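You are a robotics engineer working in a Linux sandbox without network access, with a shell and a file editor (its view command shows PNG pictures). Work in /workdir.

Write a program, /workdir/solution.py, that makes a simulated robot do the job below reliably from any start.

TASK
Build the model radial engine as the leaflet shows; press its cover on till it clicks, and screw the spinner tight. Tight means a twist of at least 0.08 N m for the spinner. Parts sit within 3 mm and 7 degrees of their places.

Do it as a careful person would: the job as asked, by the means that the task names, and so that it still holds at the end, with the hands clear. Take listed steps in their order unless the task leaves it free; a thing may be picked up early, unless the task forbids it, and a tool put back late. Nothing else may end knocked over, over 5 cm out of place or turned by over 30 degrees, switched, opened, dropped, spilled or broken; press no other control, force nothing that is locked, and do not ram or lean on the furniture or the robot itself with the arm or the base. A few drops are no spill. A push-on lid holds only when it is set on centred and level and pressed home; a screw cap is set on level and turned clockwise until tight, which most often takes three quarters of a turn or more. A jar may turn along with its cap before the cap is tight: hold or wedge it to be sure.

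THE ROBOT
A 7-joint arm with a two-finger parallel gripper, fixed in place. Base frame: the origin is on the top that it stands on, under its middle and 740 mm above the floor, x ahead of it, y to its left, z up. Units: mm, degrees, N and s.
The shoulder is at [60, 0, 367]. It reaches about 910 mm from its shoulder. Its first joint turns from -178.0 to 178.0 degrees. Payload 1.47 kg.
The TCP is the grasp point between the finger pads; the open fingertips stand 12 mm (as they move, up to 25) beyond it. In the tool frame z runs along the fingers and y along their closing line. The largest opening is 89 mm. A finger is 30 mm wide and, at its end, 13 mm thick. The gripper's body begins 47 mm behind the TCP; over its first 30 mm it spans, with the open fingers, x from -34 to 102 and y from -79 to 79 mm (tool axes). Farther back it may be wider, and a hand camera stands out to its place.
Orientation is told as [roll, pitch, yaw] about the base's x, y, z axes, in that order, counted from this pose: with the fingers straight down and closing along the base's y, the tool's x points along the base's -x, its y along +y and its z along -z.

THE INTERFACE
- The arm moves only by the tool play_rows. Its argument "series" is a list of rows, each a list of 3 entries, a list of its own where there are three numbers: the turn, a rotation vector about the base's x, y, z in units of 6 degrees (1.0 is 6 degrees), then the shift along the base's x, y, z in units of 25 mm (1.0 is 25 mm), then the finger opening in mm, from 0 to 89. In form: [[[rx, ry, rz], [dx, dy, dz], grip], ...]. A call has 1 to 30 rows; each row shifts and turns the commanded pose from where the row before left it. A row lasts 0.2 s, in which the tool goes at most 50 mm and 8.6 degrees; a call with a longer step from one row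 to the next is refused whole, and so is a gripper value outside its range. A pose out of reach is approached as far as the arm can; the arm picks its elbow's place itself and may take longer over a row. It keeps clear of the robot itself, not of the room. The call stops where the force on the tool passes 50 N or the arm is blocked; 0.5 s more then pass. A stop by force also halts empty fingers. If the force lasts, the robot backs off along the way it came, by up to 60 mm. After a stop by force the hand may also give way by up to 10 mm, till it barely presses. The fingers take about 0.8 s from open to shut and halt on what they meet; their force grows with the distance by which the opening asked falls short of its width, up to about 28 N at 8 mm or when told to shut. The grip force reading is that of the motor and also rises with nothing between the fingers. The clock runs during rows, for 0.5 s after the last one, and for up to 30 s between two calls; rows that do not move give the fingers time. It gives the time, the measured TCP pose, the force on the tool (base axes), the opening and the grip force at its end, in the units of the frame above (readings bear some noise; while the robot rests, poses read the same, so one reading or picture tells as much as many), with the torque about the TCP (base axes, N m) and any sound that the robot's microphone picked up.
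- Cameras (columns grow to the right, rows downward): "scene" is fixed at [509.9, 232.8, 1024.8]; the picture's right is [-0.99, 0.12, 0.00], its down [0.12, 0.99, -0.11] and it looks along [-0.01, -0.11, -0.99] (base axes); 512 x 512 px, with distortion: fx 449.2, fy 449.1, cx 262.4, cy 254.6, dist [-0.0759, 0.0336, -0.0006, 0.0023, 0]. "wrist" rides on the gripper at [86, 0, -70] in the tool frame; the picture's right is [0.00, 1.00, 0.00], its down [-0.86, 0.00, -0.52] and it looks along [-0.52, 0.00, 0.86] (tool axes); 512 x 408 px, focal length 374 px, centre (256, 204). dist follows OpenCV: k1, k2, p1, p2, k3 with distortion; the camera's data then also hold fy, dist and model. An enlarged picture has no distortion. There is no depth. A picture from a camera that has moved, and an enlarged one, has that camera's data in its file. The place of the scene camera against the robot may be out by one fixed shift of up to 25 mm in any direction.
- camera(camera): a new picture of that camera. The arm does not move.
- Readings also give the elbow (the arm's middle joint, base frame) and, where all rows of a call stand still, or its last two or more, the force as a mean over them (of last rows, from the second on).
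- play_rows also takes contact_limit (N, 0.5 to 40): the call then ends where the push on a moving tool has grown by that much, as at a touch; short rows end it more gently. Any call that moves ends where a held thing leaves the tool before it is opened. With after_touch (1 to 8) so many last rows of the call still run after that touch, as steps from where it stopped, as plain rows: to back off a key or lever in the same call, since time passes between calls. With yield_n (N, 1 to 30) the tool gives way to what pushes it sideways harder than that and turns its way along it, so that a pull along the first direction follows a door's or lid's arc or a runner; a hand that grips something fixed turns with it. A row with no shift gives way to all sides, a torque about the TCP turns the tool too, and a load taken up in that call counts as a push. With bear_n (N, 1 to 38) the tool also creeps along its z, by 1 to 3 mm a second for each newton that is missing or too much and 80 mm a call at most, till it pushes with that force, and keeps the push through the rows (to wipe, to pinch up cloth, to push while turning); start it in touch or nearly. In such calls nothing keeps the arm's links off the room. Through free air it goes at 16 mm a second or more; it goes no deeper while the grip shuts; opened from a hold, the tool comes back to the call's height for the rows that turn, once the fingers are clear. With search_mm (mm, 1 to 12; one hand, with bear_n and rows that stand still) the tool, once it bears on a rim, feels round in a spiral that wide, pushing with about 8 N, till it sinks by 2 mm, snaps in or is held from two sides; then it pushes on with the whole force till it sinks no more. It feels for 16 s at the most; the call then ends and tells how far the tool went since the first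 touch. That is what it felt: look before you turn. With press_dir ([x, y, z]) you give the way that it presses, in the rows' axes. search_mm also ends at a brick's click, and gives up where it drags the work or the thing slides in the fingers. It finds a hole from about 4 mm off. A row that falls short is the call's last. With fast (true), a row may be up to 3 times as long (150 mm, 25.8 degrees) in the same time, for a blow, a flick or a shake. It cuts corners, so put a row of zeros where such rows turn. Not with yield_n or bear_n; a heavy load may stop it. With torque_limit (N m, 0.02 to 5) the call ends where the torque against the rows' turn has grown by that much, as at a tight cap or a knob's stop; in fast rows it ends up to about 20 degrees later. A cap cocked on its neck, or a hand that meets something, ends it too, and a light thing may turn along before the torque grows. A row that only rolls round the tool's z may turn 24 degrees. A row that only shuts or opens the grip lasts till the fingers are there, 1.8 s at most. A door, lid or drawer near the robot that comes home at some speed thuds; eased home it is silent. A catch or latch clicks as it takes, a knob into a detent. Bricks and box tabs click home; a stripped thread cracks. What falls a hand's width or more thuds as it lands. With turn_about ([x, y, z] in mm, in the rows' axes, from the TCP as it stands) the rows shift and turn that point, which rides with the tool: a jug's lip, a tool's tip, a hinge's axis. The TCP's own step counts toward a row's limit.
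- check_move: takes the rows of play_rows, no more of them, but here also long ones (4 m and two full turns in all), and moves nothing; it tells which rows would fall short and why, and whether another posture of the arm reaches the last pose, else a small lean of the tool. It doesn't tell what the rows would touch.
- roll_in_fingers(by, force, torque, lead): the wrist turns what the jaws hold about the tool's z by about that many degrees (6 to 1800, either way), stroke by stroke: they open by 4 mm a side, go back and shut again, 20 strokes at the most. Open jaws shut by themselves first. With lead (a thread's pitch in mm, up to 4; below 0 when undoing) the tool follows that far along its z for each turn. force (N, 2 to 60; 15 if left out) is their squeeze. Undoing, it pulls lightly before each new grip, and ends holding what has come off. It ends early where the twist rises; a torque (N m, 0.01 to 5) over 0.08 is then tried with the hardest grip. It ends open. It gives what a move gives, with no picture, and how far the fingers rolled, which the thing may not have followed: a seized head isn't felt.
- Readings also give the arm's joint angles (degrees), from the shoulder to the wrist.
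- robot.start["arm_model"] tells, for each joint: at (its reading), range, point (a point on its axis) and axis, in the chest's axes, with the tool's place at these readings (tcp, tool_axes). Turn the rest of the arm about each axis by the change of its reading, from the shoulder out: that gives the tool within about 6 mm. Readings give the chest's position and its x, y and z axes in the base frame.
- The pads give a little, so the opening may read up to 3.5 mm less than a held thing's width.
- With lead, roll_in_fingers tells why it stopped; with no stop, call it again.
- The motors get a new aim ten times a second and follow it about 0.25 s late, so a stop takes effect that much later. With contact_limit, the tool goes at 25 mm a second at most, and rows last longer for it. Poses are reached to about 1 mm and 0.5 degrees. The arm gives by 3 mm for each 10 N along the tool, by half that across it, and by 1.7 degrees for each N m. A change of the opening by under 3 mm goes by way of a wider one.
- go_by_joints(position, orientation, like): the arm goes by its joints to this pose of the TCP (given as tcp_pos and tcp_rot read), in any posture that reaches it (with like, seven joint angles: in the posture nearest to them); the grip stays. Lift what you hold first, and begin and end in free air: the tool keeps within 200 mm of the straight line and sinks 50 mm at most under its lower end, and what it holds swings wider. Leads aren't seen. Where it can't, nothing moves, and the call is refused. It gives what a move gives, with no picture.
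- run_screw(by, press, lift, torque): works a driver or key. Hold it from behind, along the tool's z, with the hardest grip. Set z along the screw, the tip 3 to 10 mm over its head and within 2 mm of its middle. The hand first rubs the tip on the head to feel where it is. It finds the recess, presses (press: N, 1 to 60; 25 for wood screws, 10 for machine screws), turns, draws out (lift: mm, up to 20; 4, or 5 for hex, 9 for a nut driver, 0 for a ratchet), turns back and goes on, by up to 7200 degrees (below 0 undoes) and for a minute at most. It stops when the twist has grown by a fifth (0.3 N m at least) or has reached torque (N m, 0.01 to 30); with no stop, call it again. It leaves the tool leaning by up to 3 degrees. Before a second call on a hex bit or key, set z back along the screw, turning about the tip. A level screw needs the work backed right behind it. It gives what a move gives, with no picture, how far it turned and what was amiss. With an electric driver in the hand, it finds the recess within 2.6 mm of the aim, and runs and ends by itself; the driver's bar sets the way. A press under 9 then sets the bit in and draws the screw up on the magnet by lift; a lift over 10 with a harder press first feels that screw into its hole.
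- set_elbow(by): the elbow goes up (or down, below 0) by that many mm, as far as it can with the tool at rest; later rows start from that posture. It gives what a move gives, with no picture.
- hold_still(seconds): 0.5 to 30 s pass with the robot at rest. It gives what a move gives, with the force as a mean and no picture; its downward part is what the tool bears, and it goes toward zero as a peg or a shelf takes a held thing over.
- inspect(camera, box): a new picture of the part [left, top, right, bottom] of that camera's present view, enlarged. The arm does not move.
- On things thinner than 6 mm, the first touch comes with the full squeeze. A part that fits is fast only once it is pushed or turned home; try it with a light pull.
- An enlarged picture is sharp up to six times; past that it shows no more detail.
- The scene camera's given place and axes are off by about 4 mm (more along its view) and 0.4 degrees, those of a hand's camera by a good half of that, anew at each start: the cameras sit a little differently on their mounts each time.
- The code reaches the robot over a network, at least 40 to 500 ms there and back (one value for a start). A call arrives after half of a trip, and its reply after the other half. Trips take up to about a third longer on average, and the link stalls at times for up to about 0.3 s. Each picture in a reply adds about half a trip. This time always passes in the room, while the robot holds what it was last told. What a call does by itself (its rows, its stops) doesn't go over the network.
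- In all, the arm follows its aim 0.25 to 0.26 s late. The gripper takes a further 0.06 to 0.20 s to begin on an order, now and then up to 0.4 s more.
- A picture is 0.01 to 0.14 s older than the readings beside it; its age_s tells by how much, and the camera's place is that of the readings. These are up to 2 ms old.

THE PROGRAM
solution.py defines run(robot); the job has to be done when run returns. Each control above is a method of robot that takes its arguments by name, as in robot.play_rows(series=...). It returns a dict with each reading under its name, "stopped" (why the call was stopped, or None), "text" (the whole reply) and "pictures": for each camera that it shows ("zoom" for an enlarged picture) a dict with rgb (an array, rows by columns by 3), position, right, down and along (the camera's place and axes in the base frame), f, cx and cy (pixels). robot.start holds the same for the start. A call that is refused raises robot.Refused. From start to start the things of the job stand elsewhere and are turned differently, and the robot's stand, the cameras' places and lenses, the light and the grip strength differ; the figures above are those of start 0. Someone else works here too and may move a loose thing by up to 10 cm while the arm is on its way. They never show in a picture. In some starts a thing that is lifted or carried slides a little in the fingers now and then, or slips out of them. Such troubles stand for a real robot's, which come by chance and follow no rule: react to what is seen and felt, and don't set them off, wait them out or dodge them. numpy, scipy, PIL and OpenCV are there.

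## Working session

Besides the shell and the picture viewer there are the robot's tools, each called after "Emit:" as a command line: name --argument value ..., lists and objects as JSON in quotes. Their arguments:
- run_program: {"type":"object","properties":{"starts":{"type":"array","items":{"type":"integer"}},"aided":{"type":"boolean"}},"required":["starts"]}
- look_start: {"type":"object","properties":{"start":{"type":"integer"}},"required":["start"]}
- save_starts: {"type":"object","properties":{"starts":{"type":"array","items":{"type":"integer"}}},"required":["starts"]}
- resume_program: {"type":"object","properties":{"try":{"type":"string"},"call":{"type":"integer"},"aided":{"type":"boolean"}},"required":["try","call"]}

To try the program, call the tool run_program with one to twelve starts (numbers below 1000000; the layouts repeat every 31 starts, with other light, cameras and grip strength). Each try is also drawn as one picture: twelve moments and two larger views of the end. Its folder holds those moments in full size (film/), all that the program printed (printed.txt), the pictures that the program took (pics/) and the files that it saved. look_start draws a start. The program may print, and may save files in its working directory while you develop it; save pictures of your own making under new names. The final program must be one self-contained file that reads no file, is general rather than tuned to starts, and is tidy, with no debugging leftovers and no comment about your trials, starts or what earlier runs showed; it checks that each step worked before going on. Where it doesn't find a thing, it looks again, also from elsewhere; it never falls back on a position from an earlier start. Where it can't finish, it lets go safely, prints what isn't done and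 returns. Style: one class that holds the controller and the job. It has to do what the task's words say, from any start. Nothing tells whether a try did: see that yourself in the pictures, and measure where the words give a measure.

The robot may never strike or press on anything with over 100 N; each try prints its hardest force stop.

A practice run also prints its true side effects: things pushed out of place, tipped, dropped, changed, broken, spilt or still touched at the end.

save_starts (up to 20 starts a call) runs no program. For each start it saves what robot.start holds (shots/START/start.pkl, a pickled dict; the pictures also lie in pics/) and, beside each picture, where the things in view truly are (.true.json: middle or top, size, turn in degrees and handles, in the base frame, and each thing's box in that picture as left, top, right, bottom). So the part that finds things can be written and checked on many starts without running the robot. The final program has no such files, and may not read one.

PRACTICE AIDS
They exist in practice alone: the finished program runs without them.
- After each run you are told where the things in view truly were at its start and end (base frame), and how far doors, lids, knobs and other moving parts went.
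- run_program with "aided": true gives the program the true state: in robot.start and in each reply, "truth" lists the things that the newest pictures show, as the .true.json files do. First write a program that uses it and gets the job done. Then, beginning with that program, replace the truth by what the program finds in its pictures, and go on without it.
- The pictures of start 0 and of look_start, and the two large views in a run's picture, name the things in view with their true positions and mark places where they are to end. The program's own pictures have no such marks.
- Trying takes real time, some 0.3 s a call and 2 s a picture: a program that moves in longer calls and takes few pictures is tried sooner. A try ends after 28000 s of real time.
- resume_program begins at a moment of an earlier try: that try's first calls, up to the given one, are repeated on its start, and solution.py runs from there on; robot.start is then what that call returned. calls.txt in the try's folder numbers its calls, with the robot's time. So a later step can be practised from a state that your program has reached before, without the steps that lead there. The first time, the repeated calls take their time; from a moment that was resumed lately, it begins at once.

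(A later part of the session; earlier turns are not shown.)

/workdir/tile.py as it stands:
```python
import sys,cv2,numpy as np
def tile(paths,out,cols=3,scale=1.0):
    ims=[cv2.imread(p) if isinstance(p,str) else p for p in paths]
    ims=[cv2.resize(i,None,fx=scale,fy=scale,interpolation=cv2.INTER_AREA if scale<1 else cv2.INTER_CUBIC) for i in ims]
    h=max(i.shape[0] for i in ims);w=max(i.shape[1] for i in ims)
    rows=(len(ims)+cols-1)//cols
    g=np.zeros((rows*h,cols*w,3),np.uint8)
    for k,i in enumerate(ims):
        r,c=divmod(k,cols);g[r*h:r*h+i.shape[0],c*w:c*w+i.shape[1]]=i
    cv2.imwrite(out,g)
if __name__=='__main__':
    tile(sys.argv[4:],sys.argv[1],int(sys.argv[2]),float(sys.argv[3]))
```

```bash
cd /workdir && cat src/c_vision.py src/e_find.py
```

```text
# ---------------------------------------------------------------- fitting shapes to pictures

UPRIGHT = np.diag([0, 0, 1e4, 1e4, 1e4, 0])


def make_view(picture, error=np.zeros(6), hiding=None):
    """A picture with its camera; error is the camera's shift and turn on its mount, hiding the fingers."""
    axes = np.array([picture["right"], picture["down"], picture["along"]], float)
    u, _, vt = np.linalg.svd(axes)
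    axes = u @ vt
    tone = np.sqrt(np.asarray(picture["rgb"], np.float32) + 8) * 16
    return Record(picture=picture, rgb=np.asarray(picture["rgb"], np.uint8), hiding=hiding,
                  tone=cv2.GaussianBlur(tone, (0, 0), 0.8), f=float(picture["f"]),
                  centre=np.array([picture["cx"], picture["cy"]], float) - 0.5,
                  eye=picture["position"] + error[:3] @ axes, axes=turn(error[3:])[:3, :3] @ axes)


def project(view, points):
    local = (points - view.eye) @ view.axes.T
    return local[..., :2] / np.maximum(local[..., 2:], 1.0) * view.f + view.centre


def pixels(image, uv):
    uv = np.asarray(uv, np.float32)
    return cv2.remap(image, uv[..., 0], uv[..., 1], cv2.INTER_LINEAR, borderMode=cv2.BORDER_REPLICATE)


def hidden(eye, points, triangles, slack=0.4):
    """Which points lie behind one of the triangles, seen from eye."""
    a, b, c = (triangles - eye).transpose(1, 0, 2)
    normal = np.cross(b - a, c - a)
    depth = np.sum(normal * a, axis=1)
    front = depth < 0
    a, b, c = a[front], b[front], c[front]
    rays = (points - eye).astype(np.float32)
    hit = rays @ np.cross(a, b).T.astype(np.float32) <= 0
    hit &= rays @ np.cross(b, c).T.astype(np.float32) <= 0
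    hit &= rays @ np.cross(c, a).T.astype(np.float32) <= 0
    i, j = np.nonzero(hit)
    facing = np.minimum(np.sum(rays[i] * normal[front][j], axis=1), -1e-9)
    ahead = (1 - depth[front][j] / facing) * np.linalg.norm(rays[i], axis=1) > slack
    return np.bincount(i[ahead], minlength=len(points)) > 0


def outline(model, eye, exact=True):
    """Indices of the edge samples that show from eye, which is given in the model's frame."""
    facing = np.einsum("nij,nj->ni", model.normals, unit(eye - model.points))
    rim = facing[:, 0] * facing[:, 1] < 0
    index = np.nonzero(np.where(model.sharp, facing.max(1) > 0.03, rim))[0]
    return index[~hidden(eye, model.points[index], model.triangles)] if exact else index


def find_edges(model, pose, view, reach):
    """For each edge sample in sight: the steps of colour within reach (mm) across its edge."""
    index = outline(model, apply(inverse(pose), view.eye))
    points = apply(pose, model.points[index])
    uv = project(view, points)
    along = project(view, points + 0.1 * model.tangents[index] @ pose[:3, :3].T) - uv
    scale = view.f / distance(pose[:3, 3], view.eye)
    keep = np.all((uv > 3) & (uv < np.array(view.rgb.shape[1::-1]) - 4), axis=1)
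    keep &= np.linalg.norm(along, axis=1) > 0.02 * scale
    if view.hiding is not None and keep.any():
        keep &= ~hidden(view.eye, points, view.hiding)
    if keep.sum() < 5:
        return None
    index, uv, along = index[keep], uv[keep], unit(along[keep])
    across = along[:, ::-1] * (1, -1)
    steps = np.arange(-np.ceil(reach * scale) - 3, np.ceil(reach * scale) + 4)
    line = uv[:, None] + steps[:, None] * across[:, None]
    strip = np.array([pixels(view.tone, line + k * along[:, None]) for k in (-2, 0, 2)])
    slope = np.linalg.norm(strip.mean(0)[:, 2:] - strip.mean(0)[:, :-2], axis=2) / 2
    skew = np.linalg.norm(strip[2] - strip[0], axis=2)[:, 1:-1] / 4
    left, mid, right = slope[:, :-2], slope[:, 1:-1], slope[:, 2:]
    strength = mid ** 2 / (mid ** 2 + 36 + 12 * skew[:, 1:-1] ** 2) * ((mid > left) & (mid >= right))
    offsets = steps[2:-2] + np.clip((left - right) / np.minimum(2 * (left + right - 2 * mid), -1e-6), -0.5, 0.5)
    best = np.argsort(-strength, axis=1)[:, :8]
    return Record(points=model.points[index], uv=uv, across=across, scale=scale,
                  offsets=np.take_along_axis(offsets, best, 1), strength=np.take_along_axis(strength, best, 1))


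def edge_terms(edges, pose, view, sigma):
    """Misses (mm), weights, world points and the misses' gradients for one view's edges."""
    points = apply(pose, edges.points)
    now = np.sum((project(view, points) - edges.uv) * edges.across, axis=1)
    gaps = (edges.offsets - now[:, None]) / edges.scale
    sigma = max(sigma, 0.7 / edges.scale)
    pull = edges.strength * np.exp(-0.5 * (gaps / sigma) ** 2)
    miss = np.sum(pull ** 2 * gaps, axis=1) / (np.sum(pull ** 2, axis=1) + 1e-12)
    local = (points - view.eye) @ view.axes.T
    gradient = np.c_[edges.across, -np.sum(edges.across * local[:, :2], axis=1) / local[:, 2]]
    gradient *= view.f / edges.scale / local[:, 2:]
    return miss, pull.max(1), points, gradient @ view.axes


def nudged(pose, step):
    return shift(step[:3]) @ turn(step[3:], pose[:3, 3]) @ pose


def fit(model, pose, views, sigmas=(1.2, 0.6, 0.3, 0.15), prior=None):
    """Pull a pose onto the pictures' edges. prior: (pose, 6 x 6 information). Gives pose and match (0 to 1)."""
    match = 0.0
    for sigma in sigmas:
        seen = [(e, v) for v in views if (e := find_edges(model, pose, v, 3 * sigma)) is not None]
        if not seen:
            return pose, 0.0
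        for _ in range(5):
            miss, weight, points, gradient = map(np.concatenate, zip(*[edge_terms(e, pose, v, sigma) for e, v in seen]))
            rows = np.c_[gradient, np.radians(np.cross(points - pose[:3, 3], gradient))]
            trust = weight / (4 * sigma) ** 2
            lhs, rhs = rows.T @ (rows * trust[:, None]) + np.diag([0.02] * 3 + [0.01] * 3), rows.T @ (trust * miss)
            if prior is not None:
                lhs += prior[1]
                rhs += prior[1] @ np.r_[prior[0][:3, 3] - pose[:3, 3], rotvec_between(pose, prior[0])]
            pose = nudged(pose, 1.3 * np.linalg.solve(lhs, rhs))
        match = float(weight.mean())
    return pose, match


def rough_mounting(model, pose, centre, pictures):
    """An upright model's pose and the camera's shift on its mount, from where each picture alone shows the model."""
    rows, places = [np.c_[np.zeros((3, 2)), 0.1 * np.eye(3)]], [np.zeros(3)]
    for view in map(make_view, pictures):
        seen, match = fit(model, search(model, [pose], [view], centre, 12, 0.7)[0], [view], prior=(pose, UPRIGHT))
        ray = centre - view.eye
        rows.append(match * np.c_[np.eye(2), (np.outer(ray / ray[2], Z) - np.eye(3))[:2] @ view.axes.T])
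        places.append(match * (seen - pose)[:2, 3])
    answer = np.linalg.lstsq(np.vstack(rows), np.concatenate(places), rcond=None)[0]
    return shift(*answer[:2], 0) @ pose, np.r_[answer[2:], 0, 0, 0]


def calibrate(model, pose, error, pictures, sigmas=(0.8, 0.4, 0.2, 0.12)):
    """Fit an upright model at a known height together with the hand camera's mounting error."""
    free = [0, 1, 5, 6, 7, 8, 9, 10, 11]
    belief = np.r_[np.zeros(6), np.full(3, 1 / 3.0 ** 2), np.full(3, 1 / 0.25 ** 2)]
    for sigma in sigmas:
        edges = [find_edges(model, pose, make_view(p, error), 3 * sigma) for p in pictures]
        for _ in range(5):
            lhs, rhs, weights = np.diag(belief + 1e-3), -belief * np.r_[np.zeros(6), error], []
            for seen, picture in zip(edges, pictures):
                if seen is None:
                    continue
                view = make_view(picture, error)
                miss, weight, points, gradient = edge_terms(seen, pose, view, sigma)
                rows = np.c_[gradient, np.radians(np.cross(points - pose[:3, 3], gradient)), -gradient @ view.axes.T,
                             np.radians(np.cross(points - view.eye, gradient)) @ view.axes.T]
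                trust = weight / (6 * sigma) ** 2
                lhs += rows.T @ (rows * trust[:, None])
                rhs += rows.T @ (trust * miss)
                weights.append(weight)
            step = np.zeros(12)
            step[free] = 1.3 * np.linalg.solve(lhs[np.ix_(free, free)], rhs[free])
            pose, error = nudged(pose, step[:6]), error + step[6:]
    return pose, error, float(np.concatenate(weights).mean()) if weights else 0.0


def plane_picture(view, frame, xs, ys, image=None):
    """The picture laid onto the plane z = 0 of frame (rows along ys), and where the camera saw that plane."""
    points = apply(frame, np.dstack([*np.meshgrid(xs, ys), np.zeros((len(ys), len(xs)))]))
    uv = project(view, points)
    inside = np.all((uv >= 0) & (uv <= np.array(view.rgb.shape[1::-1]) - 1), axis=2)
    return pixels(view.rgb if image is None else image, uv), inside & ((points - view.eye) @ view.axes[2] > 0)


def edge_maps(view, centre, half, cell):
    """On the level plane through centre: how near each cell is to an edge of each of twelve directions."""
    steps = np.arange(-half, half + 1) * cell
    blur = max(0.4 * cell * view.f / distance(centre, view.eye), 0.3)
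    flat, inside = plane_picture(view, shift(centre), steps, steps, cv2.GaussianBlur(view.tone, (0, 0), blur))
    gx, gy = cv2.Sobel(flat, cv2.CV_32F, 1, 0) / 8, cv2.Sobel(flat, cv2.CV_32F, 0, 1) / 8
    xx, yy, xy = np.sum(gx * gx, 2), np.sum(gy * gy, 2), np.sum(gx * gy, 2)
    energy, normal = xx + yy, 0.5 * np.arctan2(2 * xy, xx - yy)
    strength = energy / (energy + 50) * ndimage.binary_erosion(inside, iterations=2)
    maps = [strength * np.cos(normal - np.pi * (k / 12 + 0.5)) ** 12 for k in range(12)]
    return np.array([cv2.GaussianBlur(cv2.dilate(m.astype(np.float32), np.ones((3, 3))), (0, 0), 1.0) for m in maps])


def search(model, guesses, views, centre, span, cell, keep=6):
    """Slide each guessed pose over a level square of +-span; gives the poses that cover most edges."""
    size = np.linalg.norm(apply(guesses[0], model.points) - centre, axis=1).max()
    reach, half = int(span / cell), int((span + 1.4 * size + 8) / cell)
    windows = [np.lib.stride_tricks.sliding_window_view(edge_maps(v, centre, half, cell), (2 * reach + 1,) * 2, (1, 2))
               for v in views]
    found = []
    for guess in guesses:
        total, count = np.zeros((2 * reach + 1,) * 2, np.float32), 0
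        for view, window in zip(views, windows):
            index = outline(model, apply(inverse(guess), view.eye))
            points = apply(guess, model.points[index])
            ends = np.array([points, points + model.tangents[index] @ guess[:3, :3].T]) - view.eye
            ends = (view.eye + ends * (centre[2] - view.eye[2]) / ends[..., 2:] - centre)[..., :2] / cell
            way = ends[1] - ends[0]
            bins = np.rint(np.arctan2(way[:, 1], way[:, 0]) * 12 / np.pi).astype(int) % 12
            column, row = np.clip(np.rint(ends[0]).astype(int) + half - reach, 0, 2 * (half - reach)).T
            total += window[bins, row, column].sum(0)
            count += len(index)
        row, column = np.unravel_index(total.argmax(), total.shape)
        found.append((total.max() / max(count, 1), shift((column - reach) * cell, (row - reach) * cell, 0) @ guess))
    return [pose for _, pose in sorted(found, key=lambda entry: -entry[0])[:keep]]


def greenness(rgb):
    red, green, blue = np.moveaxis(rgb.astype(np.float32), -1, 0)
    return (green - red - 2 * np.maximum(blue - 1.15 * green, 0)) / (red + green + 10)


def find_mat(views):
    """The engine's frame, roughly and up to a half turn, from the green mat round it; and how well that fits."""
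    steps = np.arange(-1100, 1101, 5.0)
    votes = np.zeros((len(steps),) * 2, np.float32)
    for view in views:
        flat, inside = plane_picture(view, shift(0, 0, MAT_TOP), steps, steps, cv2.blur(view.rgb, (3, 3)))
        votes = np.where(inside & (greenness(flat) > 0.1), 1, np.where(inside & (votes == 0), -1, votes)).astype(np.float32)
    grid = np.dstack([*np.meshgrid(*[np.arange(-400, 401, 5.0)] * 2), np.zeros((161, 161))])
    best = (-1.0, np.eye(4))
    for yaw in range(0, 360, 3):
        x, y, _ = np.moveaxis(apply(turn(-Z * yaw), grid), -1, 0)
        outside = np.maximum.reduce([MAT_X[0] - x, x - MAT_X[1], MAT_Y[0] - y, y - MAT_Y[1]])
        stencil = np.where((outside < 0) & (np.maximum(abs(x), abs(y)) > 61), 1.0, -1.0 * (outside < 40))
        score = cv2.filter2D(votes, -1, stencil.astype(np.float32), borderType=cv2.BORDER_CONSTANT) / np.abs(stencil).sum()
        row, column = np.unravel_index(score.argmax(), score.shape)
        if score.max() > best[0]:
            best = (float(score.max()), shift(steps[column], steps[row], MAT_TOP) @ turn(Z * yaw))
    return best[1], best[0]


# ---------------------------------------------------------------- finding loose parts
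# Plans are pictures of the mat's plane with 1 mm cells; columns run along the mat's x, rows along its y.

PLAN_X, PLAN_Y = np.arange(-200.0, 330.0), np.arange(-410.0, 410.0)
PLAN = np.dstack([*np.meshgrid(PLAN_X, PLAN_Y), np.zeros((len(PLAN_Y), len(PLAN_X)))])


def off_mat(points):
    """How far points, given in the mat's frame, lie outside the mat (below 0: inside)."""
    x, y = points[..., 0], points[..., 1]
    return np.maximum.reduce([MAT_X[0] - x, x - MAT_X[1], MAT_Y[0] - y, y - MAT_Y[1]])


def ramp(value, low, high):
    return np.clip((value - low) / (high - low), 0, 1).astype(np.float32)


def backdrop(tone, zone):
    """The slowly changing colour that most of the zone has."""
    small, zone = tone[::4, ::4], zone[::4, ::4]
    colour = plain = np.median(small[zone], axis=0) if zone.any() else np.zeros(3, np.float32)
    for _ in range(6):
        change = small - colour
        weight = (zone & (np.abs(change.mean(2)) < 0.13) & (change.std(2) < 0.035)).astype(np.float32)
        colour = ((cv2.GaussianBlur(small * weight[..., None], (0, 0), 4) + 1e-4 * plain)
                  / (cv2.GaussianBlur(weight, (0, 0), 4)[..., None] + 1e-4))
    return cv2.resize(colour.astype(np.float32), tone.shape[1::-1])


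def make_plan(views, mat):
    """Maps of the plan: which view shows a cell best, and how much the cell stands out from mat and table."""
    rgb, odd = np.zeros(PLAN.shape, np.float32), np.zeros(PLAN.shape[:2], np.float32)
    source, margin, outside = np.zeros(odd.shape, int), np.zeros(odd.shape), off_mat(PLAN)
    for number, view in enumerate(views):
        flat, inside = plane_picture(view, mat, PLAN_X, PLAN_Y)
        tone = np.log(cv2.medianBlur(flat, 5).astype(np.float32) + 20)
        strange = np.ones(odd.shape, np.float32)
        for zone, near, limit in ((outside < -3, outside < 5, 0.5), ((outside > 3) & (outside < 45), outside > -5, 0.3)):
            change = tone - backdrop(tone, zone & inside)
            strange[near] = np.minimum(strange, ramp(np.abs(change.mean(2)) + 2.5 * change.std(2), limit / 2, limit))[near]
        depth = ndimage.distance_transform_edt(np.pad(inside, 1))[1:-1, 1:-1]
        better = depth > margin
        rgb[better], odd[better], source[better], margin[better] = flat[better], strange[better], number, depth[better]
    light, window = np.log(rgb.mean(2) + 20), np.ones((7, 7))
    contrast = cv2.dilate(light, window) - cv2.erode(light, window)
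    red, green, blue = np.moveaxis(cv2.blur(rgb, (3, 3)) + 5, -1, 0)
    solid = np.where(abs(outside) < 4, cv2.morphologyEx(odd, cv2.MORPH_OPEN, np.ones((4, 4))), odd)
    specks = cv2.erode(cv2.morphologyEx(ramp(contrast, 0.12, 0.22), cv2.MORPH_CLOSE, np.ones((7, 7))), np.ones((9, 9))) * (outside > 7)
    solid[:, odd.mean(0) > 0.85] = specks[:, odd.mean(0) > 0.85] = 0
    busy = cv2.morphologyEx(solid * ramp(contrast, 0.2, 0.5), cv2.MORPH_CLOSE, np.ones((3, 3)))
    return Record(source=source, odd=np.maximum(odd, ramp(contrast, 0.08, 0.16)), cues={
        "solid": np.maximum(solid, 0.8 * specks), "busy": np.maximum(busy, 0.8 * specks),
        "warm": solid * ramp(red / blue, 1.35, 1.7), "red": solid * ramp(red / green, 1.5, 2.0),
        "blue": solid * ramp(blue / green, 1.15, 1.35), "pale": solid * ramp(np.minimum(red, blue), 60, 100)})


def find_leaflet(plan, mat):
    """The leaflet's frame: under the middle of its lower edge, with x pointing the way it leans."""
    grid = np.dstack([*np.meshgrid(np.arange(-100, 101.0), np.arange(-250, 251.0)), np.zeros((501, 201))])
    marks = cv2.morphologyEx(plan.odd, cv2.MORPH_CLOSE, np.ones((11, 11))) * (PLAN_X > MAT_X[1] + 12)
    marks *= clearance(np.zeros((2000, 2000)), apply(mat, PLAN)[..., None, :]) > 0
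    best = (-1.0, None)
    for yaw in range(-20, 21):
        x, y, _ = np.moveaxis(apply(turn(-Z * yaw), grid), -1, 0)
        stencil = np.where((x > 0) & (abs(y) < LEAFLET_HALF), 1.0, -1.0) * ((abs(x) < 20) & (abs(y) < LEAFLET_HALF + 25))
        score = cv2.filter2D(marks, -1, stencil.astype(np.float32), borderType=cv2.BORDER_CONSTANT) / (40 * LEAFLET_HALF)
        score[abs(PLAN_Y) > 130] = -1
        cell = np.unravel_index(score.argmax(), score.shape)
        if score.max() > best[0]:
            best = (score.max(), mat @ shift(PLAN[cell] + (3, 0, -MAT_TOP)) @ turn(Z * yaw))
    return best[1] if best[0] > 0.4 else None


def shadow_on_plan(points, view, mat):
    """The plan's cells (column, row) at which a view shows these points."""
    eye, points = apply(inverse(mat), view.eye), apply(inverse(mat), points)
    return (eye + (points - eye) * eye[2] / (eye[2] - points[..., 2:]))[..., :2] - PLAN[0, 0, :2]


def painted(size, triangles):
    mask = np.zeros(size, np.uint8)
    for corners in np.rint(triangles * 8).astype(np.int32):
        cv2.fillConvexPoly(mask, corners, 1, shift=3)
    return mask


def mat_share(model, pose, view):
    """How much of the shape's place in the view shows the green mat instead."""
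    inside = cv2.erode(painted(view.rgb.shape[:2], project(view, apply(pose, model.triangles))), np.ones((3, 3))) > 0
    return float(np.mean(greenness(view.rgb[inside]) > 0.1)) if inside.any() else 0.0


def overflow(model, pose, view):
    """How much of the band just outside the shape's place in the view is covered with edges."""
    outside = ndimage.distance_transform_edt(1 - painted(view.rgb.shape[:2], project(view, apply(pose, model.triangles))))
    band = abs(outside * distance(pose[:3, 3], view.eye) / view.f - 2.5) < 1.5
    steps = cv2.morphologyEx(view.tone.mean(2), cv2.MORPH_GRADIENT, np.ones((3, 3)))
    return float(ramp(steps[band], 5, 12).mean()) if band.any() else 0.0


def spots(cue, part, count):
    """The places (cell, turn in degrees) where the part's top view covers most of the cue and little lies round it."""
    half = int(part.radius) + 8
    yaws = np.arange(0, 180, 300 / part.radius) if part.period in (180, 360) else [0]
    scores = []
    for yaw in yaws:
        inner = painted((2 * half + 1,) * 2, apply(turn(Z * yaw), part.rough.triangles)[..., :2] + half)
        outer = cv2.dilate(inner, np.ones((15, 15))) - cv2.dilate(inner, np.ones((7, 7)))
        scores.append(cv2.filter2D(cue, -1, inner / inner.sum() - 0.7 * outer / outer.sum(), borderType=cv2.BORDER_CONSTANT))
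    score = np.max(scores, axis=0) * (off_mat(PLAN) < 90)
    found = []
    while len(found) < count and score.max() > 0.45:
        cell = np.unravel_index(score.argmax(), score.shape)
        found.append((cell, yaws[np.argmax([s[cell] for s in scores])], float(score[cell])))
        cv2.circle(score, (int(cell[1]), int(cell[0])), int(np.clip(part.radius, 14, 24)), 0, -1)
    return found


def sunk(part, pose, mat):
    """How far the part reaches below the mat or the table (below 0: it is above them)."""
    points = apply(inverse(mat) @ pose, part.model.points)
    return float(np.max(np.minimum(-off_mat(points) * 3, 0).clip(-MAT_TOP) - points[:, 2]))


def resting_poses(part, rest, place, eye, mat, yaw=None):
    """Ways for a part that is seen at place from eye to lie on the mat, on the table or across the mat's edge."""
    local = apply(inverse(mat), place)
    outside = off_mat(local)
    outward = unit([off_mat(local + d) - off_mat(local - d) for d in (8 * X, 8 * Y)] + [0]) @ mat[:3, :3].T
    rolled = not part.period and abs(rest[2, 2]) < 0.5
    stances = [(0, MAT_TOP + height) for height in {0, part.raised} if outside < 12] + [(0, 0)] * int(outside > -8)
    if -10 < outside < part.radius + 10 and not rolled:
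        stances += [(part.tilt * share, 0) for share in (0.3, 0.55, 0.8, 1)]
    step = np.clip(200 / part.radius, 2, 15)
    yaws = np.arange(0, 360 if rolled else part.period or 1, step)
    if yaw is not None:
        yaws = yaws[abs(wrap(yaws - yaw, 180)) < 2.1 * step]
    poses = []
    for spin, (tilt, floor) in itertools.product(yaws, stances):
        pose = shift(place) @ turn(np.cross(Z, outward) * tilt) @ turn(Z * spin) @ rest @ shift(-part.middle)
        rise = floor - apply(pose, part.rough.points)[:, 2].min()
        poses.append(shift((eye - place) / (eye - place)[2] * rise) @ pose)
    return poses


def locate(part, place, views, mat, yaw=None, span=9, keep=2):
    """The best pose of a lying part near place in these views, and its match."""
    cell = np.clip(part.radius / 25, 0.7, 1.2)
    belief = np.diag([0, 0, 1, 0.1, 0.1, 0]) if len(views) == 1 else np.diag([0, 0, 0.1, 0.01, 0.01, 0])
    fits = []
    for rest in part.rests:
        guesses = resting_poses(part, rest, place, views[0].eye, mat, yaw)
        poses = search(part.rough, guesses, views, apply(guesses[0], part.middle), span, cell, keep * (1 + (rest[2, 2] > 0.5 or len(views) > 1)))
        fits += [fit(part.model, pose, views, prior=(pose, belief)) for pose in poses]

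    def doubt(pose):
        return (0.01 * abs(sunk(part, pose, mat) + part.raised) + 0.4 * mat_share(part.rough, pose, views[0])
                + sum(0.7 * overflow(part.rough, pose, view) for view in views[1:2]) + 0.1 * (pose[2, 2] < 0.5 and not part.period))

    return max(fits, key=lambda entry: entry[1] - doubt(entry[0]))


def find_parts(views, plan, mat, known, wanted, doubted):
    """Loose parts in the survey's views. known: (pose, shape) of other things; wanted: (part, count) pairs;
    doubted: places where something was taken for a part before. Small parts look alike and compete for their places."""
    free, items = np.ones(plan.odd.shape, np.float32), []

    def explain(pose, model):
        cell = np.clip(np.rint(apply(inverse(mat), pose[:3, 3]) - PLAN[0, 0]).astype(int)[1::-1], 0, np.array(free.shape) - 1)
        triangles = shadow_on_plan(apply(pose, model.triangles), views[plan.source[tuple(cell)]], mat)
        free[cv2.dilate(painted(free.shape, triangles), np.ones((7, 7))) > 0] = 0

    def candidates(part, count):
        for cell, yaw, score in spots(plan.cues[part.cue] * free, part, count + (5 if part.radius < 15 else 2)):
            view, yaw = views[plan.source[cell]], yaw + heading(mat[:3, 0]) if part.name in ("cylinder", "propeller") else None
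            pose, match = locate(part, apply(mat, PLAN[cell]), [view], mat, yaw)
            middle = apply(pose, part.middle)
            if match + score > part.match + 0.55 and mat_share(part.model, pose, view) < 0.25:
                doubt = 0.25 * (pose[2, 2] < 0.5) + 0.4 * sum(distance(middle, place) < 14 for place in doubted)
                yield Record(part=part, pose=pose, middle=middle, match=match, merit=match + score - doubt, studied=False)

    for pose, model in known:
        explain(pose, model)
    for _, group in itertools.groupby(wanted, lambda entry: entry[0].radius < 14 or entry[0].name):
        missing, chosen = {part.name: (part, count) for part, count in group}, []
        for item in sorted((item for entry in missing.values() for item in candidates(*entry)), key=lambda item: -item.merit):
            apart = all(distance(item.middle, other.middle) > min(item.part.radius + other.part.radius - 3, 20) for other in chosen)
            if apart and sum(other.part is item.part for other in chosen) < missing[item.part.name][1]:
                explain(item.pose, item.part.model)
                chosen.append(item)
        items += chosen
    return items
```

```bash
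cd /workdir && ls runs | tail -12; cat t3.py t7.py dev.py lg.sh an.py; ls runs/028_start69 | head -50; ./lg.sh 028_start69 200 | head -70
```

```text
026_start44
026_start45
026_start46
027_start62
027_start64
027_start66
027_start71
027_start73
027_start74
028_start65
028_start69
028_start72
from dev import *
import sys,os
class R: pass
KIT=build_kit()
def offline(s):
    r=R(); r.start=pickle.load(open(f'shots/{s%31}/start.pkl','rb')); globals()['build_kit']=lambda:KIT
    j=EngineBuilder(r); j.kit=KIT
    st=pickle.load(open(run_dir(s)+'/studied.pkl','rb')); E=j.engine=j.mat=st['s']['engine']
    f=f'/tmp/leaf{s}.pkl'
    if not os.path.exists(f):
        E,V,_=load_survey(s); pickle.dump(find_leaflet(make_plan(V,E),E),open(f,'wb'))
    j.leaflet=pickle.load(open(f,'rb')); j.loose=[Record(part=j.kit[d['part']],pose=d['pose'],good=d['studied']) for d in st['loose']]
    if s==37: j.loose.append(Record(part=j.kit['cylinder'],pose=shift(390.7,50.5,10)@turn(Z*-90),good=True))
    if s==46:
        for i in j.loose:
            if i.part.name=='ignition ring': i.pose=shift(902,229,0)@turn(Z*92)
    for i in j.loose:
        if angle(i.pose[:3,2],Z)<(3 if i.good else 12): i.pose=turn(swing(i.pose[:3,2],Z),apply(i.pose,i.part.middle))@i.pose
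        d=sunk(i.part,i.pose,E)+i.part.raised
        if not i.good and abs(d)<5: i.pose=shift(Z*d)@i.pose
        i.middle=apply(i.pose,i.part.middle)
    return j
if __name__=='__main__':
  for s in map(int,sys.argv[1:]):
    j=offline(s); print('start',s,flush=True)
    for name in ORDER:
        part=j.kit[name]
        for k in range(4):
            item=max([i for i in j.loose if i.part is part],key=lambda e:(e.pose[2,2]>0.9,-abs(distance(e.pose[:2,3],SHOULDER[:2])-480)))
            t=time.time(); A=(part,item.pose,j.seats(part),j.room(item),j.mat); p=next(itertools.chain(*[f(*A) for f in (plans_for,skewed_plans,drag_plans)]),None); t=time.time()-t
            if p is None: print('  NONE',name,ps(item.pose),round(t,1),flush=True); j.forget(item); break
            if p.action=='drag': print('  DRAG',name,p.step,polar(p.pick.hand).round(),p.pick.hand[:3,3],round(t,1)); item.pose=shift(p.step)@item.pose; continue
            p.final=p.action=='seat'
            if p.cost>3 or t>3 or len(sys.argv)==2: print(f"  {name} r{polar(item.pose)[0]:.0f} tilt{angle(item.pose[:3,2],Z):.0f} {'final' if p.final else 'STAGE'} cost {p.cost:.1f} ({p.pick.cost:.1f}) w{p.pick.width} o{p.pick.opening-p.pick.width:.0f}",polar(p.pick.hand)[3:].round(),polar(p.berth@p.pick.grasp).round(),f"tilt {angle(p.berth[:3,2],Z):.0f} t{t:.1f}",flush=True)
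            if p.final:
                seat=inverse(j.engine)@p.berth; seat[2,3]=SEAT_HEIGHT[name]
                j.built.append(Record(part=part,pose=seat)); j.forget(item); break
            item.pose=p.settled
from t6 import *
def why(s,name,near):
    j,item,room,P=diag(s,name,near); part=item.part
    g=part.grasps; hands=(item.pose@part.turns[:,None]@g.poses).reshape(-1,4,4); W=np.tile(g.widths,len(part.turns))
    ok=(hands[:,2,2]<-0.4)&(abs(hands[:,2,1])<0.6)
    print('  near:',[(i.part.name[:4],i.pose[:2,3].round()) for i in j.loose if i is not item and distance(i.pose[:2,3],item.pose[:2,3])<90])
    zero=np.zeros((2000,2000),np.float32)
    for w in np.unique(W):
        m=np.nonzero(ok&(W==w))[0]
        if not len(m): continue
        pts=hand_points(round(w),round(w+3.5)); S=spread(hands[m],pts)
        x,y,z=np.moveaxis(S,-1,0); c=np.clip(x+1000.5,0,1999).astype(int); r=np.clip(y+1000.5,0,1999).astype(int)
        a=(z-room.rest[0][r,c]).min(1)
        # signed distance to the true plate
        d=np.maximum.reduce([x-150,y-220,60-z,z-100,-120-y]).min(1)
        st=strain(hands[m]); stretch=np.linalg.norm(wrist_of(hands[m])-SHOULDER,axis=-1)
        good=np.nonzero(a>0.7)[0]
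        print('  w',w,'map-free',len(good))
        for k in good[np.argsort(-d[good])][:40:8]: print('     plate',d[k].round(1),'strain',st[k].round(1),'stretch',stretch[k].round(),polar(hands[m[k]]).round())
why(33,'cylinder',(163,123)); why(34,'cylinder',(167,75)); why(38,'cylinder',(154,75))
import json,glob,pickle,numpy as np,cv2,time
np.set_printoptions(precision=2,suppress=True,linewidth=150)
for f in sorted(glob.glob('/workdir/src/[a-y]_*.py')): exec(compile(open(f).read(),f,'exec'))
from tile import tile
def draw(model,pose,view,col=(0,255,255),im=None,up=1):
    if im is None: im=cv2.resize(view.rgb[:,:,::-1],None,fx=up,fy=up,interpolation=cv2.INTER_CUBIC).copy()
    i=outline(model,apply(inverse(pose),view.eye)); P=apply(pose,model.points[i])
    if view.hiding is not None: P=P[~hidden(view.eye,P,view.hiding)]
    for u,v in (project(view,P)+.5)*up-.5: cv2.circle(im,(int(u*16),int(v*16)),12,col,-1,cv2.LINE_AA,4)
    return im
def ps(p): return f"{p[:3,3]} yaw {heading(p[:3,0]):.2f} tilt {angle(p[:3,2],Z):.2f}"
def fit_dims(make,dims,pose,pics,error,free_pose=range(6),free_cam=False,sigmas=(1.2,.8,.5,.3,.2,.12,.12),fixed=()):
    dims=dict(dims); names=[k for k in dims if k not in fixed]; d0=dict(dims); n=len(names)
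    for sigma in sigmas:
      for rep in range(2):
        m=make(**dims); D=[]
        for k in names:
            m2=make(**{**dims,k:dims[k]+.002}); dist,j=cKDTree(np.c_[m2.points,np.abs(m2.tangents)]).query(np.c_[m.points,np.abs(m.tangents)]); D.append((m2.points[j]-m.points)/.002*(dist<.02)[:,None])
        D=np.array(D).reshape(n,len(m.points),3); tree=cKDTree(m.points)
        E=[find_edges(m,pose,make_view(p,error),3*sigma) for p in pics]; I=[tree.query(e.points)[1] for e in E]; base=[e.points.copy() for e in E]
        dd=np.zeros(n)
        for it in range(4):
            lhs=np.diag(np.r_[np.full(6,.01),np.full(3,.01),np.full(3,1),np.full(n,.3)]); rhs=np.zeros(12+n); W=[];M=[]
            for e,i,b,p in zip(E,I,base,pics):
                v=make_view(p,error); e.points=b+np.einsum('k,kij->ij',dd,D[:,i])
                miss,w,P,g=edge_terms(e,pose,v,sigma)
                rows=np.c_[g,np.radians(np.cross(P-pose[:3,3],g)),-g@v.axes.T,np.radians(np.cross(P-v.eye,g))@v.axes.T,np.einsum('kij,ij->ik',D[:,i],g@pose[:3,:3])]
                t=w/(4*sigma)**2; lhs+=rows.T@(rows*t[:,None]); rhs+=rows.T@(t*miss); W.append(w); M.append(miss)
            fr=list(free_pose)+(list(range(6,12)) if free_cam else [])+list(range(12,12+n))
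            s=np.zeros(12+n); s[fr]=np.linalg.solve(lhs[np.ix_(fr,fr)],rhs[fr])
            pose=nudged(pose,s[:6]); error=error+s[6:12]; dd+=s[12:]
        for k,x in zip(names,dd): dims[k]+=x
    print(ps(pose),'err',error,'match',np.array([w.mean() for w in W]),'rms',np.sqrt(np.average(np.concatenate(M)**2,weights=np.concatenate(W))).round(3)); print({k:round(float(v),2) for k,v in dims.items()})
    return dims,pose,error
def load_pic(png):
    d=json.load(open(png[:-4]+'.json')); d={k:(np.array(v) if isinstance(v,list) else v) for k,v in d.items()}
    d['rgb']=cv2.imread(png)[:,:,::-1].copy(); return d
def load_survey(s):
    r=sorted(glob.glob(f'/workdir/runs/00[89]_start{s}'))[-1]; st=pickle.load(open(r+'/state.pkl','rb'))
    return st['engine'],[make_view(load_pic(p),st['err']) for p in sorted(glob.glob(r+'/pics/*zoom.png'))[-6:]],st['err']
SURV=[1,2,3,4,7,9,10,11,12,13,15]
def run_dir(s): return glob.glob(f'/workdir/runs/02[56]_start{s}')[0]
def load_survey(s):
    if s<31:
        r=sorted(glob.glob(f'/workdir/runs/00[89]_start{s}'))[-1]; st=pickle.load(open(r+'/state.pkl','rb'))
        return st['engine'],[make_view(load_pic(p),st['err']) for p in sorted(glob.glob(r+'/pics/*zoom.png'))[-6:]],st['err']
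    r=run_dir(s); st=pickle.load(open(r+'/surveyed.pkl','rb'))['s']
    return st['engine'],[make_view(load_pic(p),st['camera_error']) for p in sorted(glob.glob(r+'/pics/*zoom.png'))[6:12]],st['camera_error']
#!/bin/bash
# compact log view
grep -v '> \(let_go\|measure_held\|refit\|study\|lower\|check\|pick_up\|build_in\)\|< \(study\|refit\)' $(ls -d /workdir/runs/$1* | head -1)/log.txt | sed 's/  */ /g; s/play_rows//; s/.contact_limit.: /cl/; s/stopped in row \([0-9]*\): the force on the tool/STOP\1/; s/\[ /[/g; s/ \]/]/g' | cut -c1-${2:-230}
"""an.py RUNPREFIX [-v]: anomalies of a batch"""
import sys,glob,re,numpy as np
num=lambda s:[float(x) for x in re.findall(r'-?\d+\.?\d*',s)]
for r in sorted(glob.glob(f'/workdir/runs/{sys.argv[1]}*')):
    try: L=open(r+'/log.txt').read().split('\n')
    except Exception: continue
    out=[]; cur=''; fmax=(0,''); stages=0; post=0
    for l in L:
        m=re.match(r'\[ *(\d+) +([\d.]+)\] *(.*)',l)
        if not m: continue
        c,t,x=m.groups(); x=re.sub(' +',' ',x)
        if x.startswith('> fetch'): cur=x[8:]
        if x.startswith('> stage'): stages+=1
        if x.startswith('> set_posture'): post+=1
        if x.startswith('!!') and not x.startswith(('!! fetch',)): out.append(f'{c} {cur}: '+x[3:].replace('RuntimeError','').replace('; the commanded pose is now the measured one','')[:110])
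        if x.startswith('> put_down') or x.startswith('> drag') or x.startswith('NOTE'): out.append(f'{c} {cur}: {x[:100]}')
        if x.startswith('< lower_onto'):
            v=num(x)[0]
            if v>(4.5 if cur in('cover','spinner') else 1.6) or v<-2: out.append(f'{c} {cur}: short {v:.1f}')
        if x.startswith('SEAT'):
            v=num(x)
            if max(abs(v[0]),abs(v[1]))>1.2 or abs(v[2])>1.9 or v[4]>3.5 or max(v[5:])<0.22 or (abs(v[3])>4 and cur in('cylinder','exhaust ring','ignition ring','cover','propeller')): out.append(f'{c} {cur}: {x}')
        if x.startswith('locate'):
            mm=float(re.search(r' m ([\d.]+)',x).group(1))
            if mm<(0.25 if 'cyl' in x else 0.33): out.append(f'{c} {x[:100]}')
        if x.startswith('fit refit') :
            v=num(x)
            if max(abs(v[1]),abs(v[2]))>1.3 or v[-1]<0.17: out.append(f'{c} {cur}: {x}')
        if 'heard' in x and 'snap' not in x: out.append(f'{c} {cur}: '+x[x.index('heard'):][:80])
        f=re.search(r' F (\[.*?\])',x)
        if f and cur!='cover':
            v=np.linalg.norm(num(f.group(1))); fmax=max(fmax,(round(v,1),c+' '+cur))
    print(r.split('/')[-1],'stages',stages,'postures',post,'Fmax',float(fmax[0]),fmax[1])
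    for o in out[:int(sys.argv[2]) if len(sys.argv)>2 else 8]: print('    ',o)
calls.txt
film
film.png
log.txt
ov0036_0_study.jpg
ov0036_1_study.jpg
ov0039_2_go_in.jpg
ov0039_3_go_in.jpg
ov0066_4_study.jpg
ov0066_5_study.jpg
ov0084_6_study.jpg
ov0084_7_study.jpg
pics
printed.txt
solution.py
study0036.pkl
study0066.pkl
study0084.pkl
[0 0.0] > find_engine
[1 0.0] > set_posture 
[4 12.9] go_by_joints 0 | p [450.8, 63.8, 340.0] F [0.4, -0.2, -0.5] w 88.6 
[18 34.1] [469.25 69.83 10.] yaw -89.8 tilt 0.0 [0.21 -0.28 2.26 0.03 -0.14 0.01]
[18 34.1] > survey
[30 50.0] exhau 682,-32 t2 m67; ignit 454,208 t12 m51; prope 279,-88 t1 m75; housi 669,162 t2 m42; spinn 613,-114 t2 m75; cover 754,149 t1 m53; cylin 178,-25 t4 m35; cylin 332,186 t4 m36; cylin 334,11
[36 82.9] locate cylinder [177.17 -24.16 10.69] yaw 157.0 tilt 0.3 m 0.32 off [-0.37 0.47 1.07] sunk -0.55 green 0.07
[36 82.9] plan plan cylinder stage cost 5.8 (1.8) w19.9 o11 [122. -12. 40. 8. 40. 169.] [499. -7. 43. -4. 31. 187.] tcp [-2.4 0. 29.7] t0.6
[39 89.0] fit go_in 1 d [0.13 0.06 -0.03] [-0.04 -0.09 0.1] m 0.31
[39 89.0] fit go_in 3 d [0.03 -0. -0.] [-0.12 0.02 0.04] m 0.31
[43 98.7] picked w 19.8 [-44 14 24 157 -4 50 8]
[43 98.7] > stage 
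[45 101.4]  13 {} | stopped in row 6: the held thing left th p [357.9, -58.7, 88.1] F [0.3, 0.8, -0.5] w 10.4 
[45 101.4] !! stage RuntimeError('the arm was stopped (stopped in row 6: the held thing left the tool; the commanded pose is now the measured one)') w 10.4 [357.9, -58.7, 88.1]
[45 101.4] > recover
[45 101.4] > survey
[57 113.6] exhau 682,-32 t2 m66; ignit 453,208 t12 m51; prope 280,-88 t1 m74; housi 669,162 t2 m46; spinn 613,-114 t2 m73; cover 753,149 t1 m53; cylin 331,186 t4 m35; cylin 334,112 t4 m36; cylin 367,-
[60 142.2] > set_posture 
[63 149.1] go_by_joints 0 | p [207.5, 328.4, 339.8] F [1.4, -0.3, -0.2] w 88.7 
[66 152.5] locate cylinder [149.21 198.49 0.04] yaw -93.8 tilt 0.1 m 0.39 off [0.23 0.18 0.14] sunk -0.04 green 0.0
[66 152.5] NOTE no more plans_for cylinder [149.21 198.49 0.04] yaw -93.8 tilt 0.1 t0.3
[66 152.5] NOTE no more skewed_plans cylinder [149.21 198.49 0.04] yaw -93.8 tilt 0.1 t1.0
[66 152.5] NOTE no more drag_plans cylinder [149.21 198.49 0.04] yaw -93.8 tilt 0.1 t0.1
[66 152.5] > recover
[66 152.5] > survey
[78 169.2] exhau 682,-32 t1 m68; ignit 453,208 t12 m55; prope 280,-87 t1 m71; housi 669,162 t1 m41; spinn 615,-119 t2 m75; cover 753,148 t1 m59; cylin 615,158 t4 m38; cylin 331,185 t2 m34; cylin 204,-
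[84 202.5] locate cylinder [153.25 75.38 0.71] yaw 85.9 tilt 2.2 m 0.27 off [-0.15 0.85 0.27] sunk -0.51 green 0.01
[84 202.5] NOTE no more plans_for cylinder [153.25 75.38 0.71] yaw 85.9 tilt 2.2 t0.3
[84 202.5] NOTE no more skewed_plans cylinder [153.25 75.38 0.71] yaw 85.9 tilt 2.2 t0.9
[84 202.5] NOTE no more drag_plans cylinder [153.25 75.38 0.71] yaw 85.9 tilt 2.2 t0.1
[84 202.5] > recover
[84 202.5] > survey
[96 221.1] exhau 681,-31 t2 m65; ignit 453,208 t12 m55; prope 280,-87 t0 m70; housi 669,163 t2 m48; spinn 613,-114 t6 m65; cover 754,149 t1 m56; cylin 334,112 t3 m35; cylin 366,-33 t7 m38; cylin 148,1
```

View /workdir/runs/028_start69/film.png

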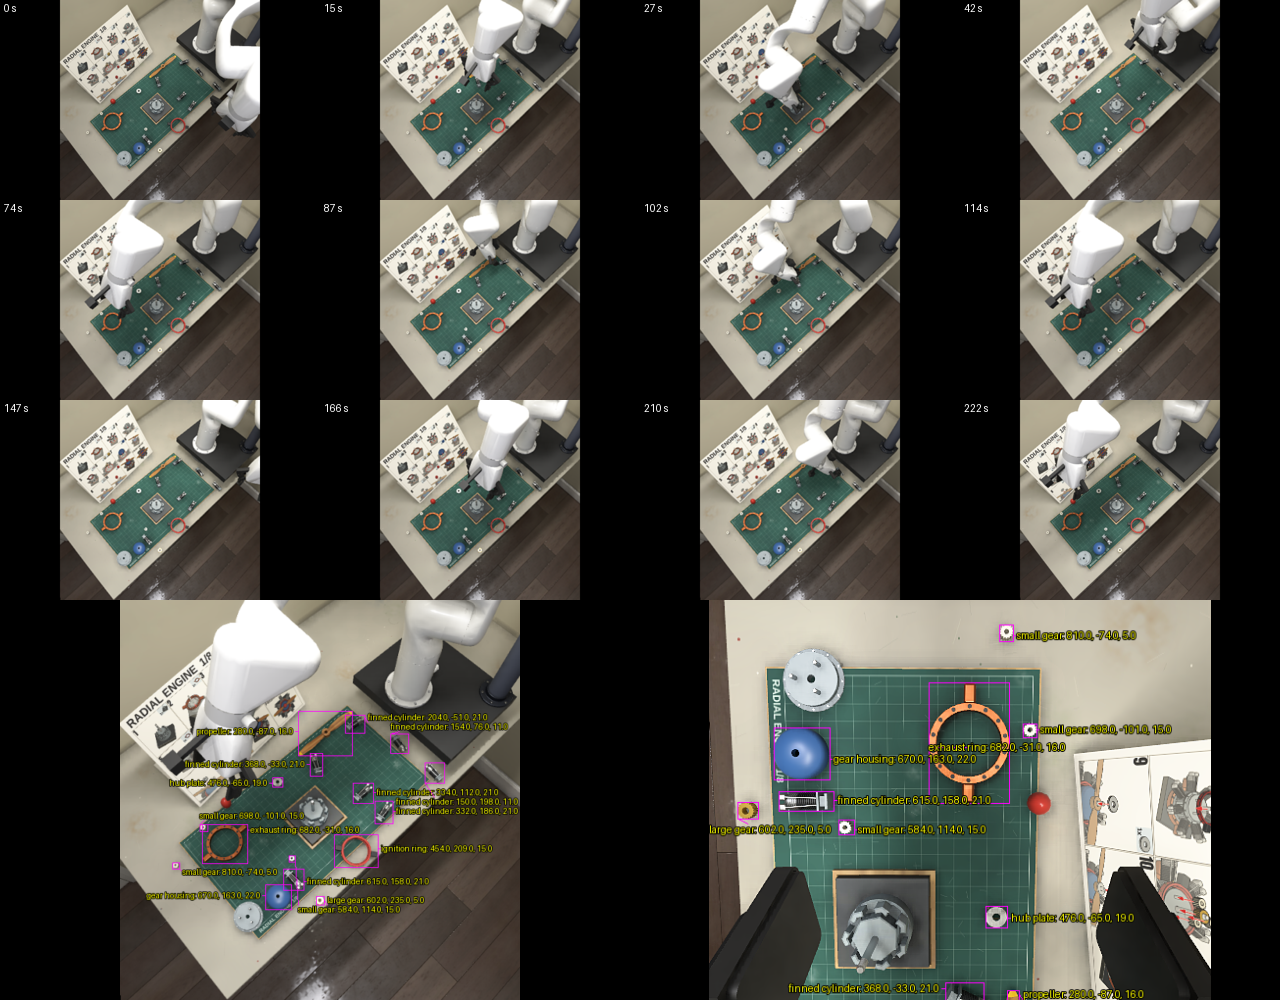

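```bash
cd /workdir && python3 tile.py /tmp/a.png 2 1 runs/028_start69/ov0066_4_study.jpg runs/028_start69/ov0066_5_study.jpg runs/028_start69/ov0084_6_study.jpg runs/028_start69/ov0084_7_study.jpg; ls runs/028_start69/film; ls shots/7 shots/7/pics; cat t6.py
```

```text
00_0s.png
01_15s.png
02_27s.png
03_42s.png
04_74s.png
05_87s.png
06_102s.png
07_114s.png
08_147s.png
09_166s.png
10_210s.png
11_222s.png
shots/7:
pics
start.pkl

shots/7/pics:
000_scene.json
000_scene.png
000_scene.true.json
000_wrist.json
000_wrist.png
000_wrist.true.json
from t3 import *
import t3
def diag(s,name,near):
    j=offline(s); part=j.kit[name]
    item=min([i for i in j.loose if i.part is part],key=lambda e:distance(e.pose[:2,3],near))
    print(s,name,ps(item.pose),'polar',polar(item.pose)[:2],'off',off_mat(apply(inverse(j.mat),item.middle)))
    room=Record(all=margin_maps(j.heights()),rest=margin_maps(j.heights(item)),seating={})
    g=part.grasps; hands=(item.pose@part.turns[:,None]@g.poses).reshape(-1,4,4); W=np.tile(g.widths,len(part.turns))
    ok=(hands[:,2,2]<-0.4)&(abs(hands[:,2,1])<0.6); st=strain(hands)
    for w in np.unique(W):
        m=ok&(W==w); m2=m&np.isfinite(st)
        sq=squeeze_cost(room.rest,hands[m2],w,3.5,True) if m2.any() else np.array([])
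        print('  width',w,'n',(W==w).sum(),'down',m.sum(),'reach',m2.sum(),'free',np.isfinite(sq).sum())
    P=list(picks(part,item.pose,room)); print('  picks',len(P))
    for p in P[:5]: print('   ',p.width,round(p.cost,1),polar(p.hand).round(),can_approach(part,item.pose,p,room))
    return j,item,room,P
if __name__=='__main__':
    diag(43,'exhaust ring',(812,-123)); diag(32,'ignition ring',(823,186)); diag(46,'ignition ring',(902,229))
    diag(33,'cylinder',(163,123)); diag(34,'cylinder',(167,75)); diag(38,'cylinder',(150,199)); diag(38,'cylinder',(154,75)); diag(41,'propeller',(173,69))
```

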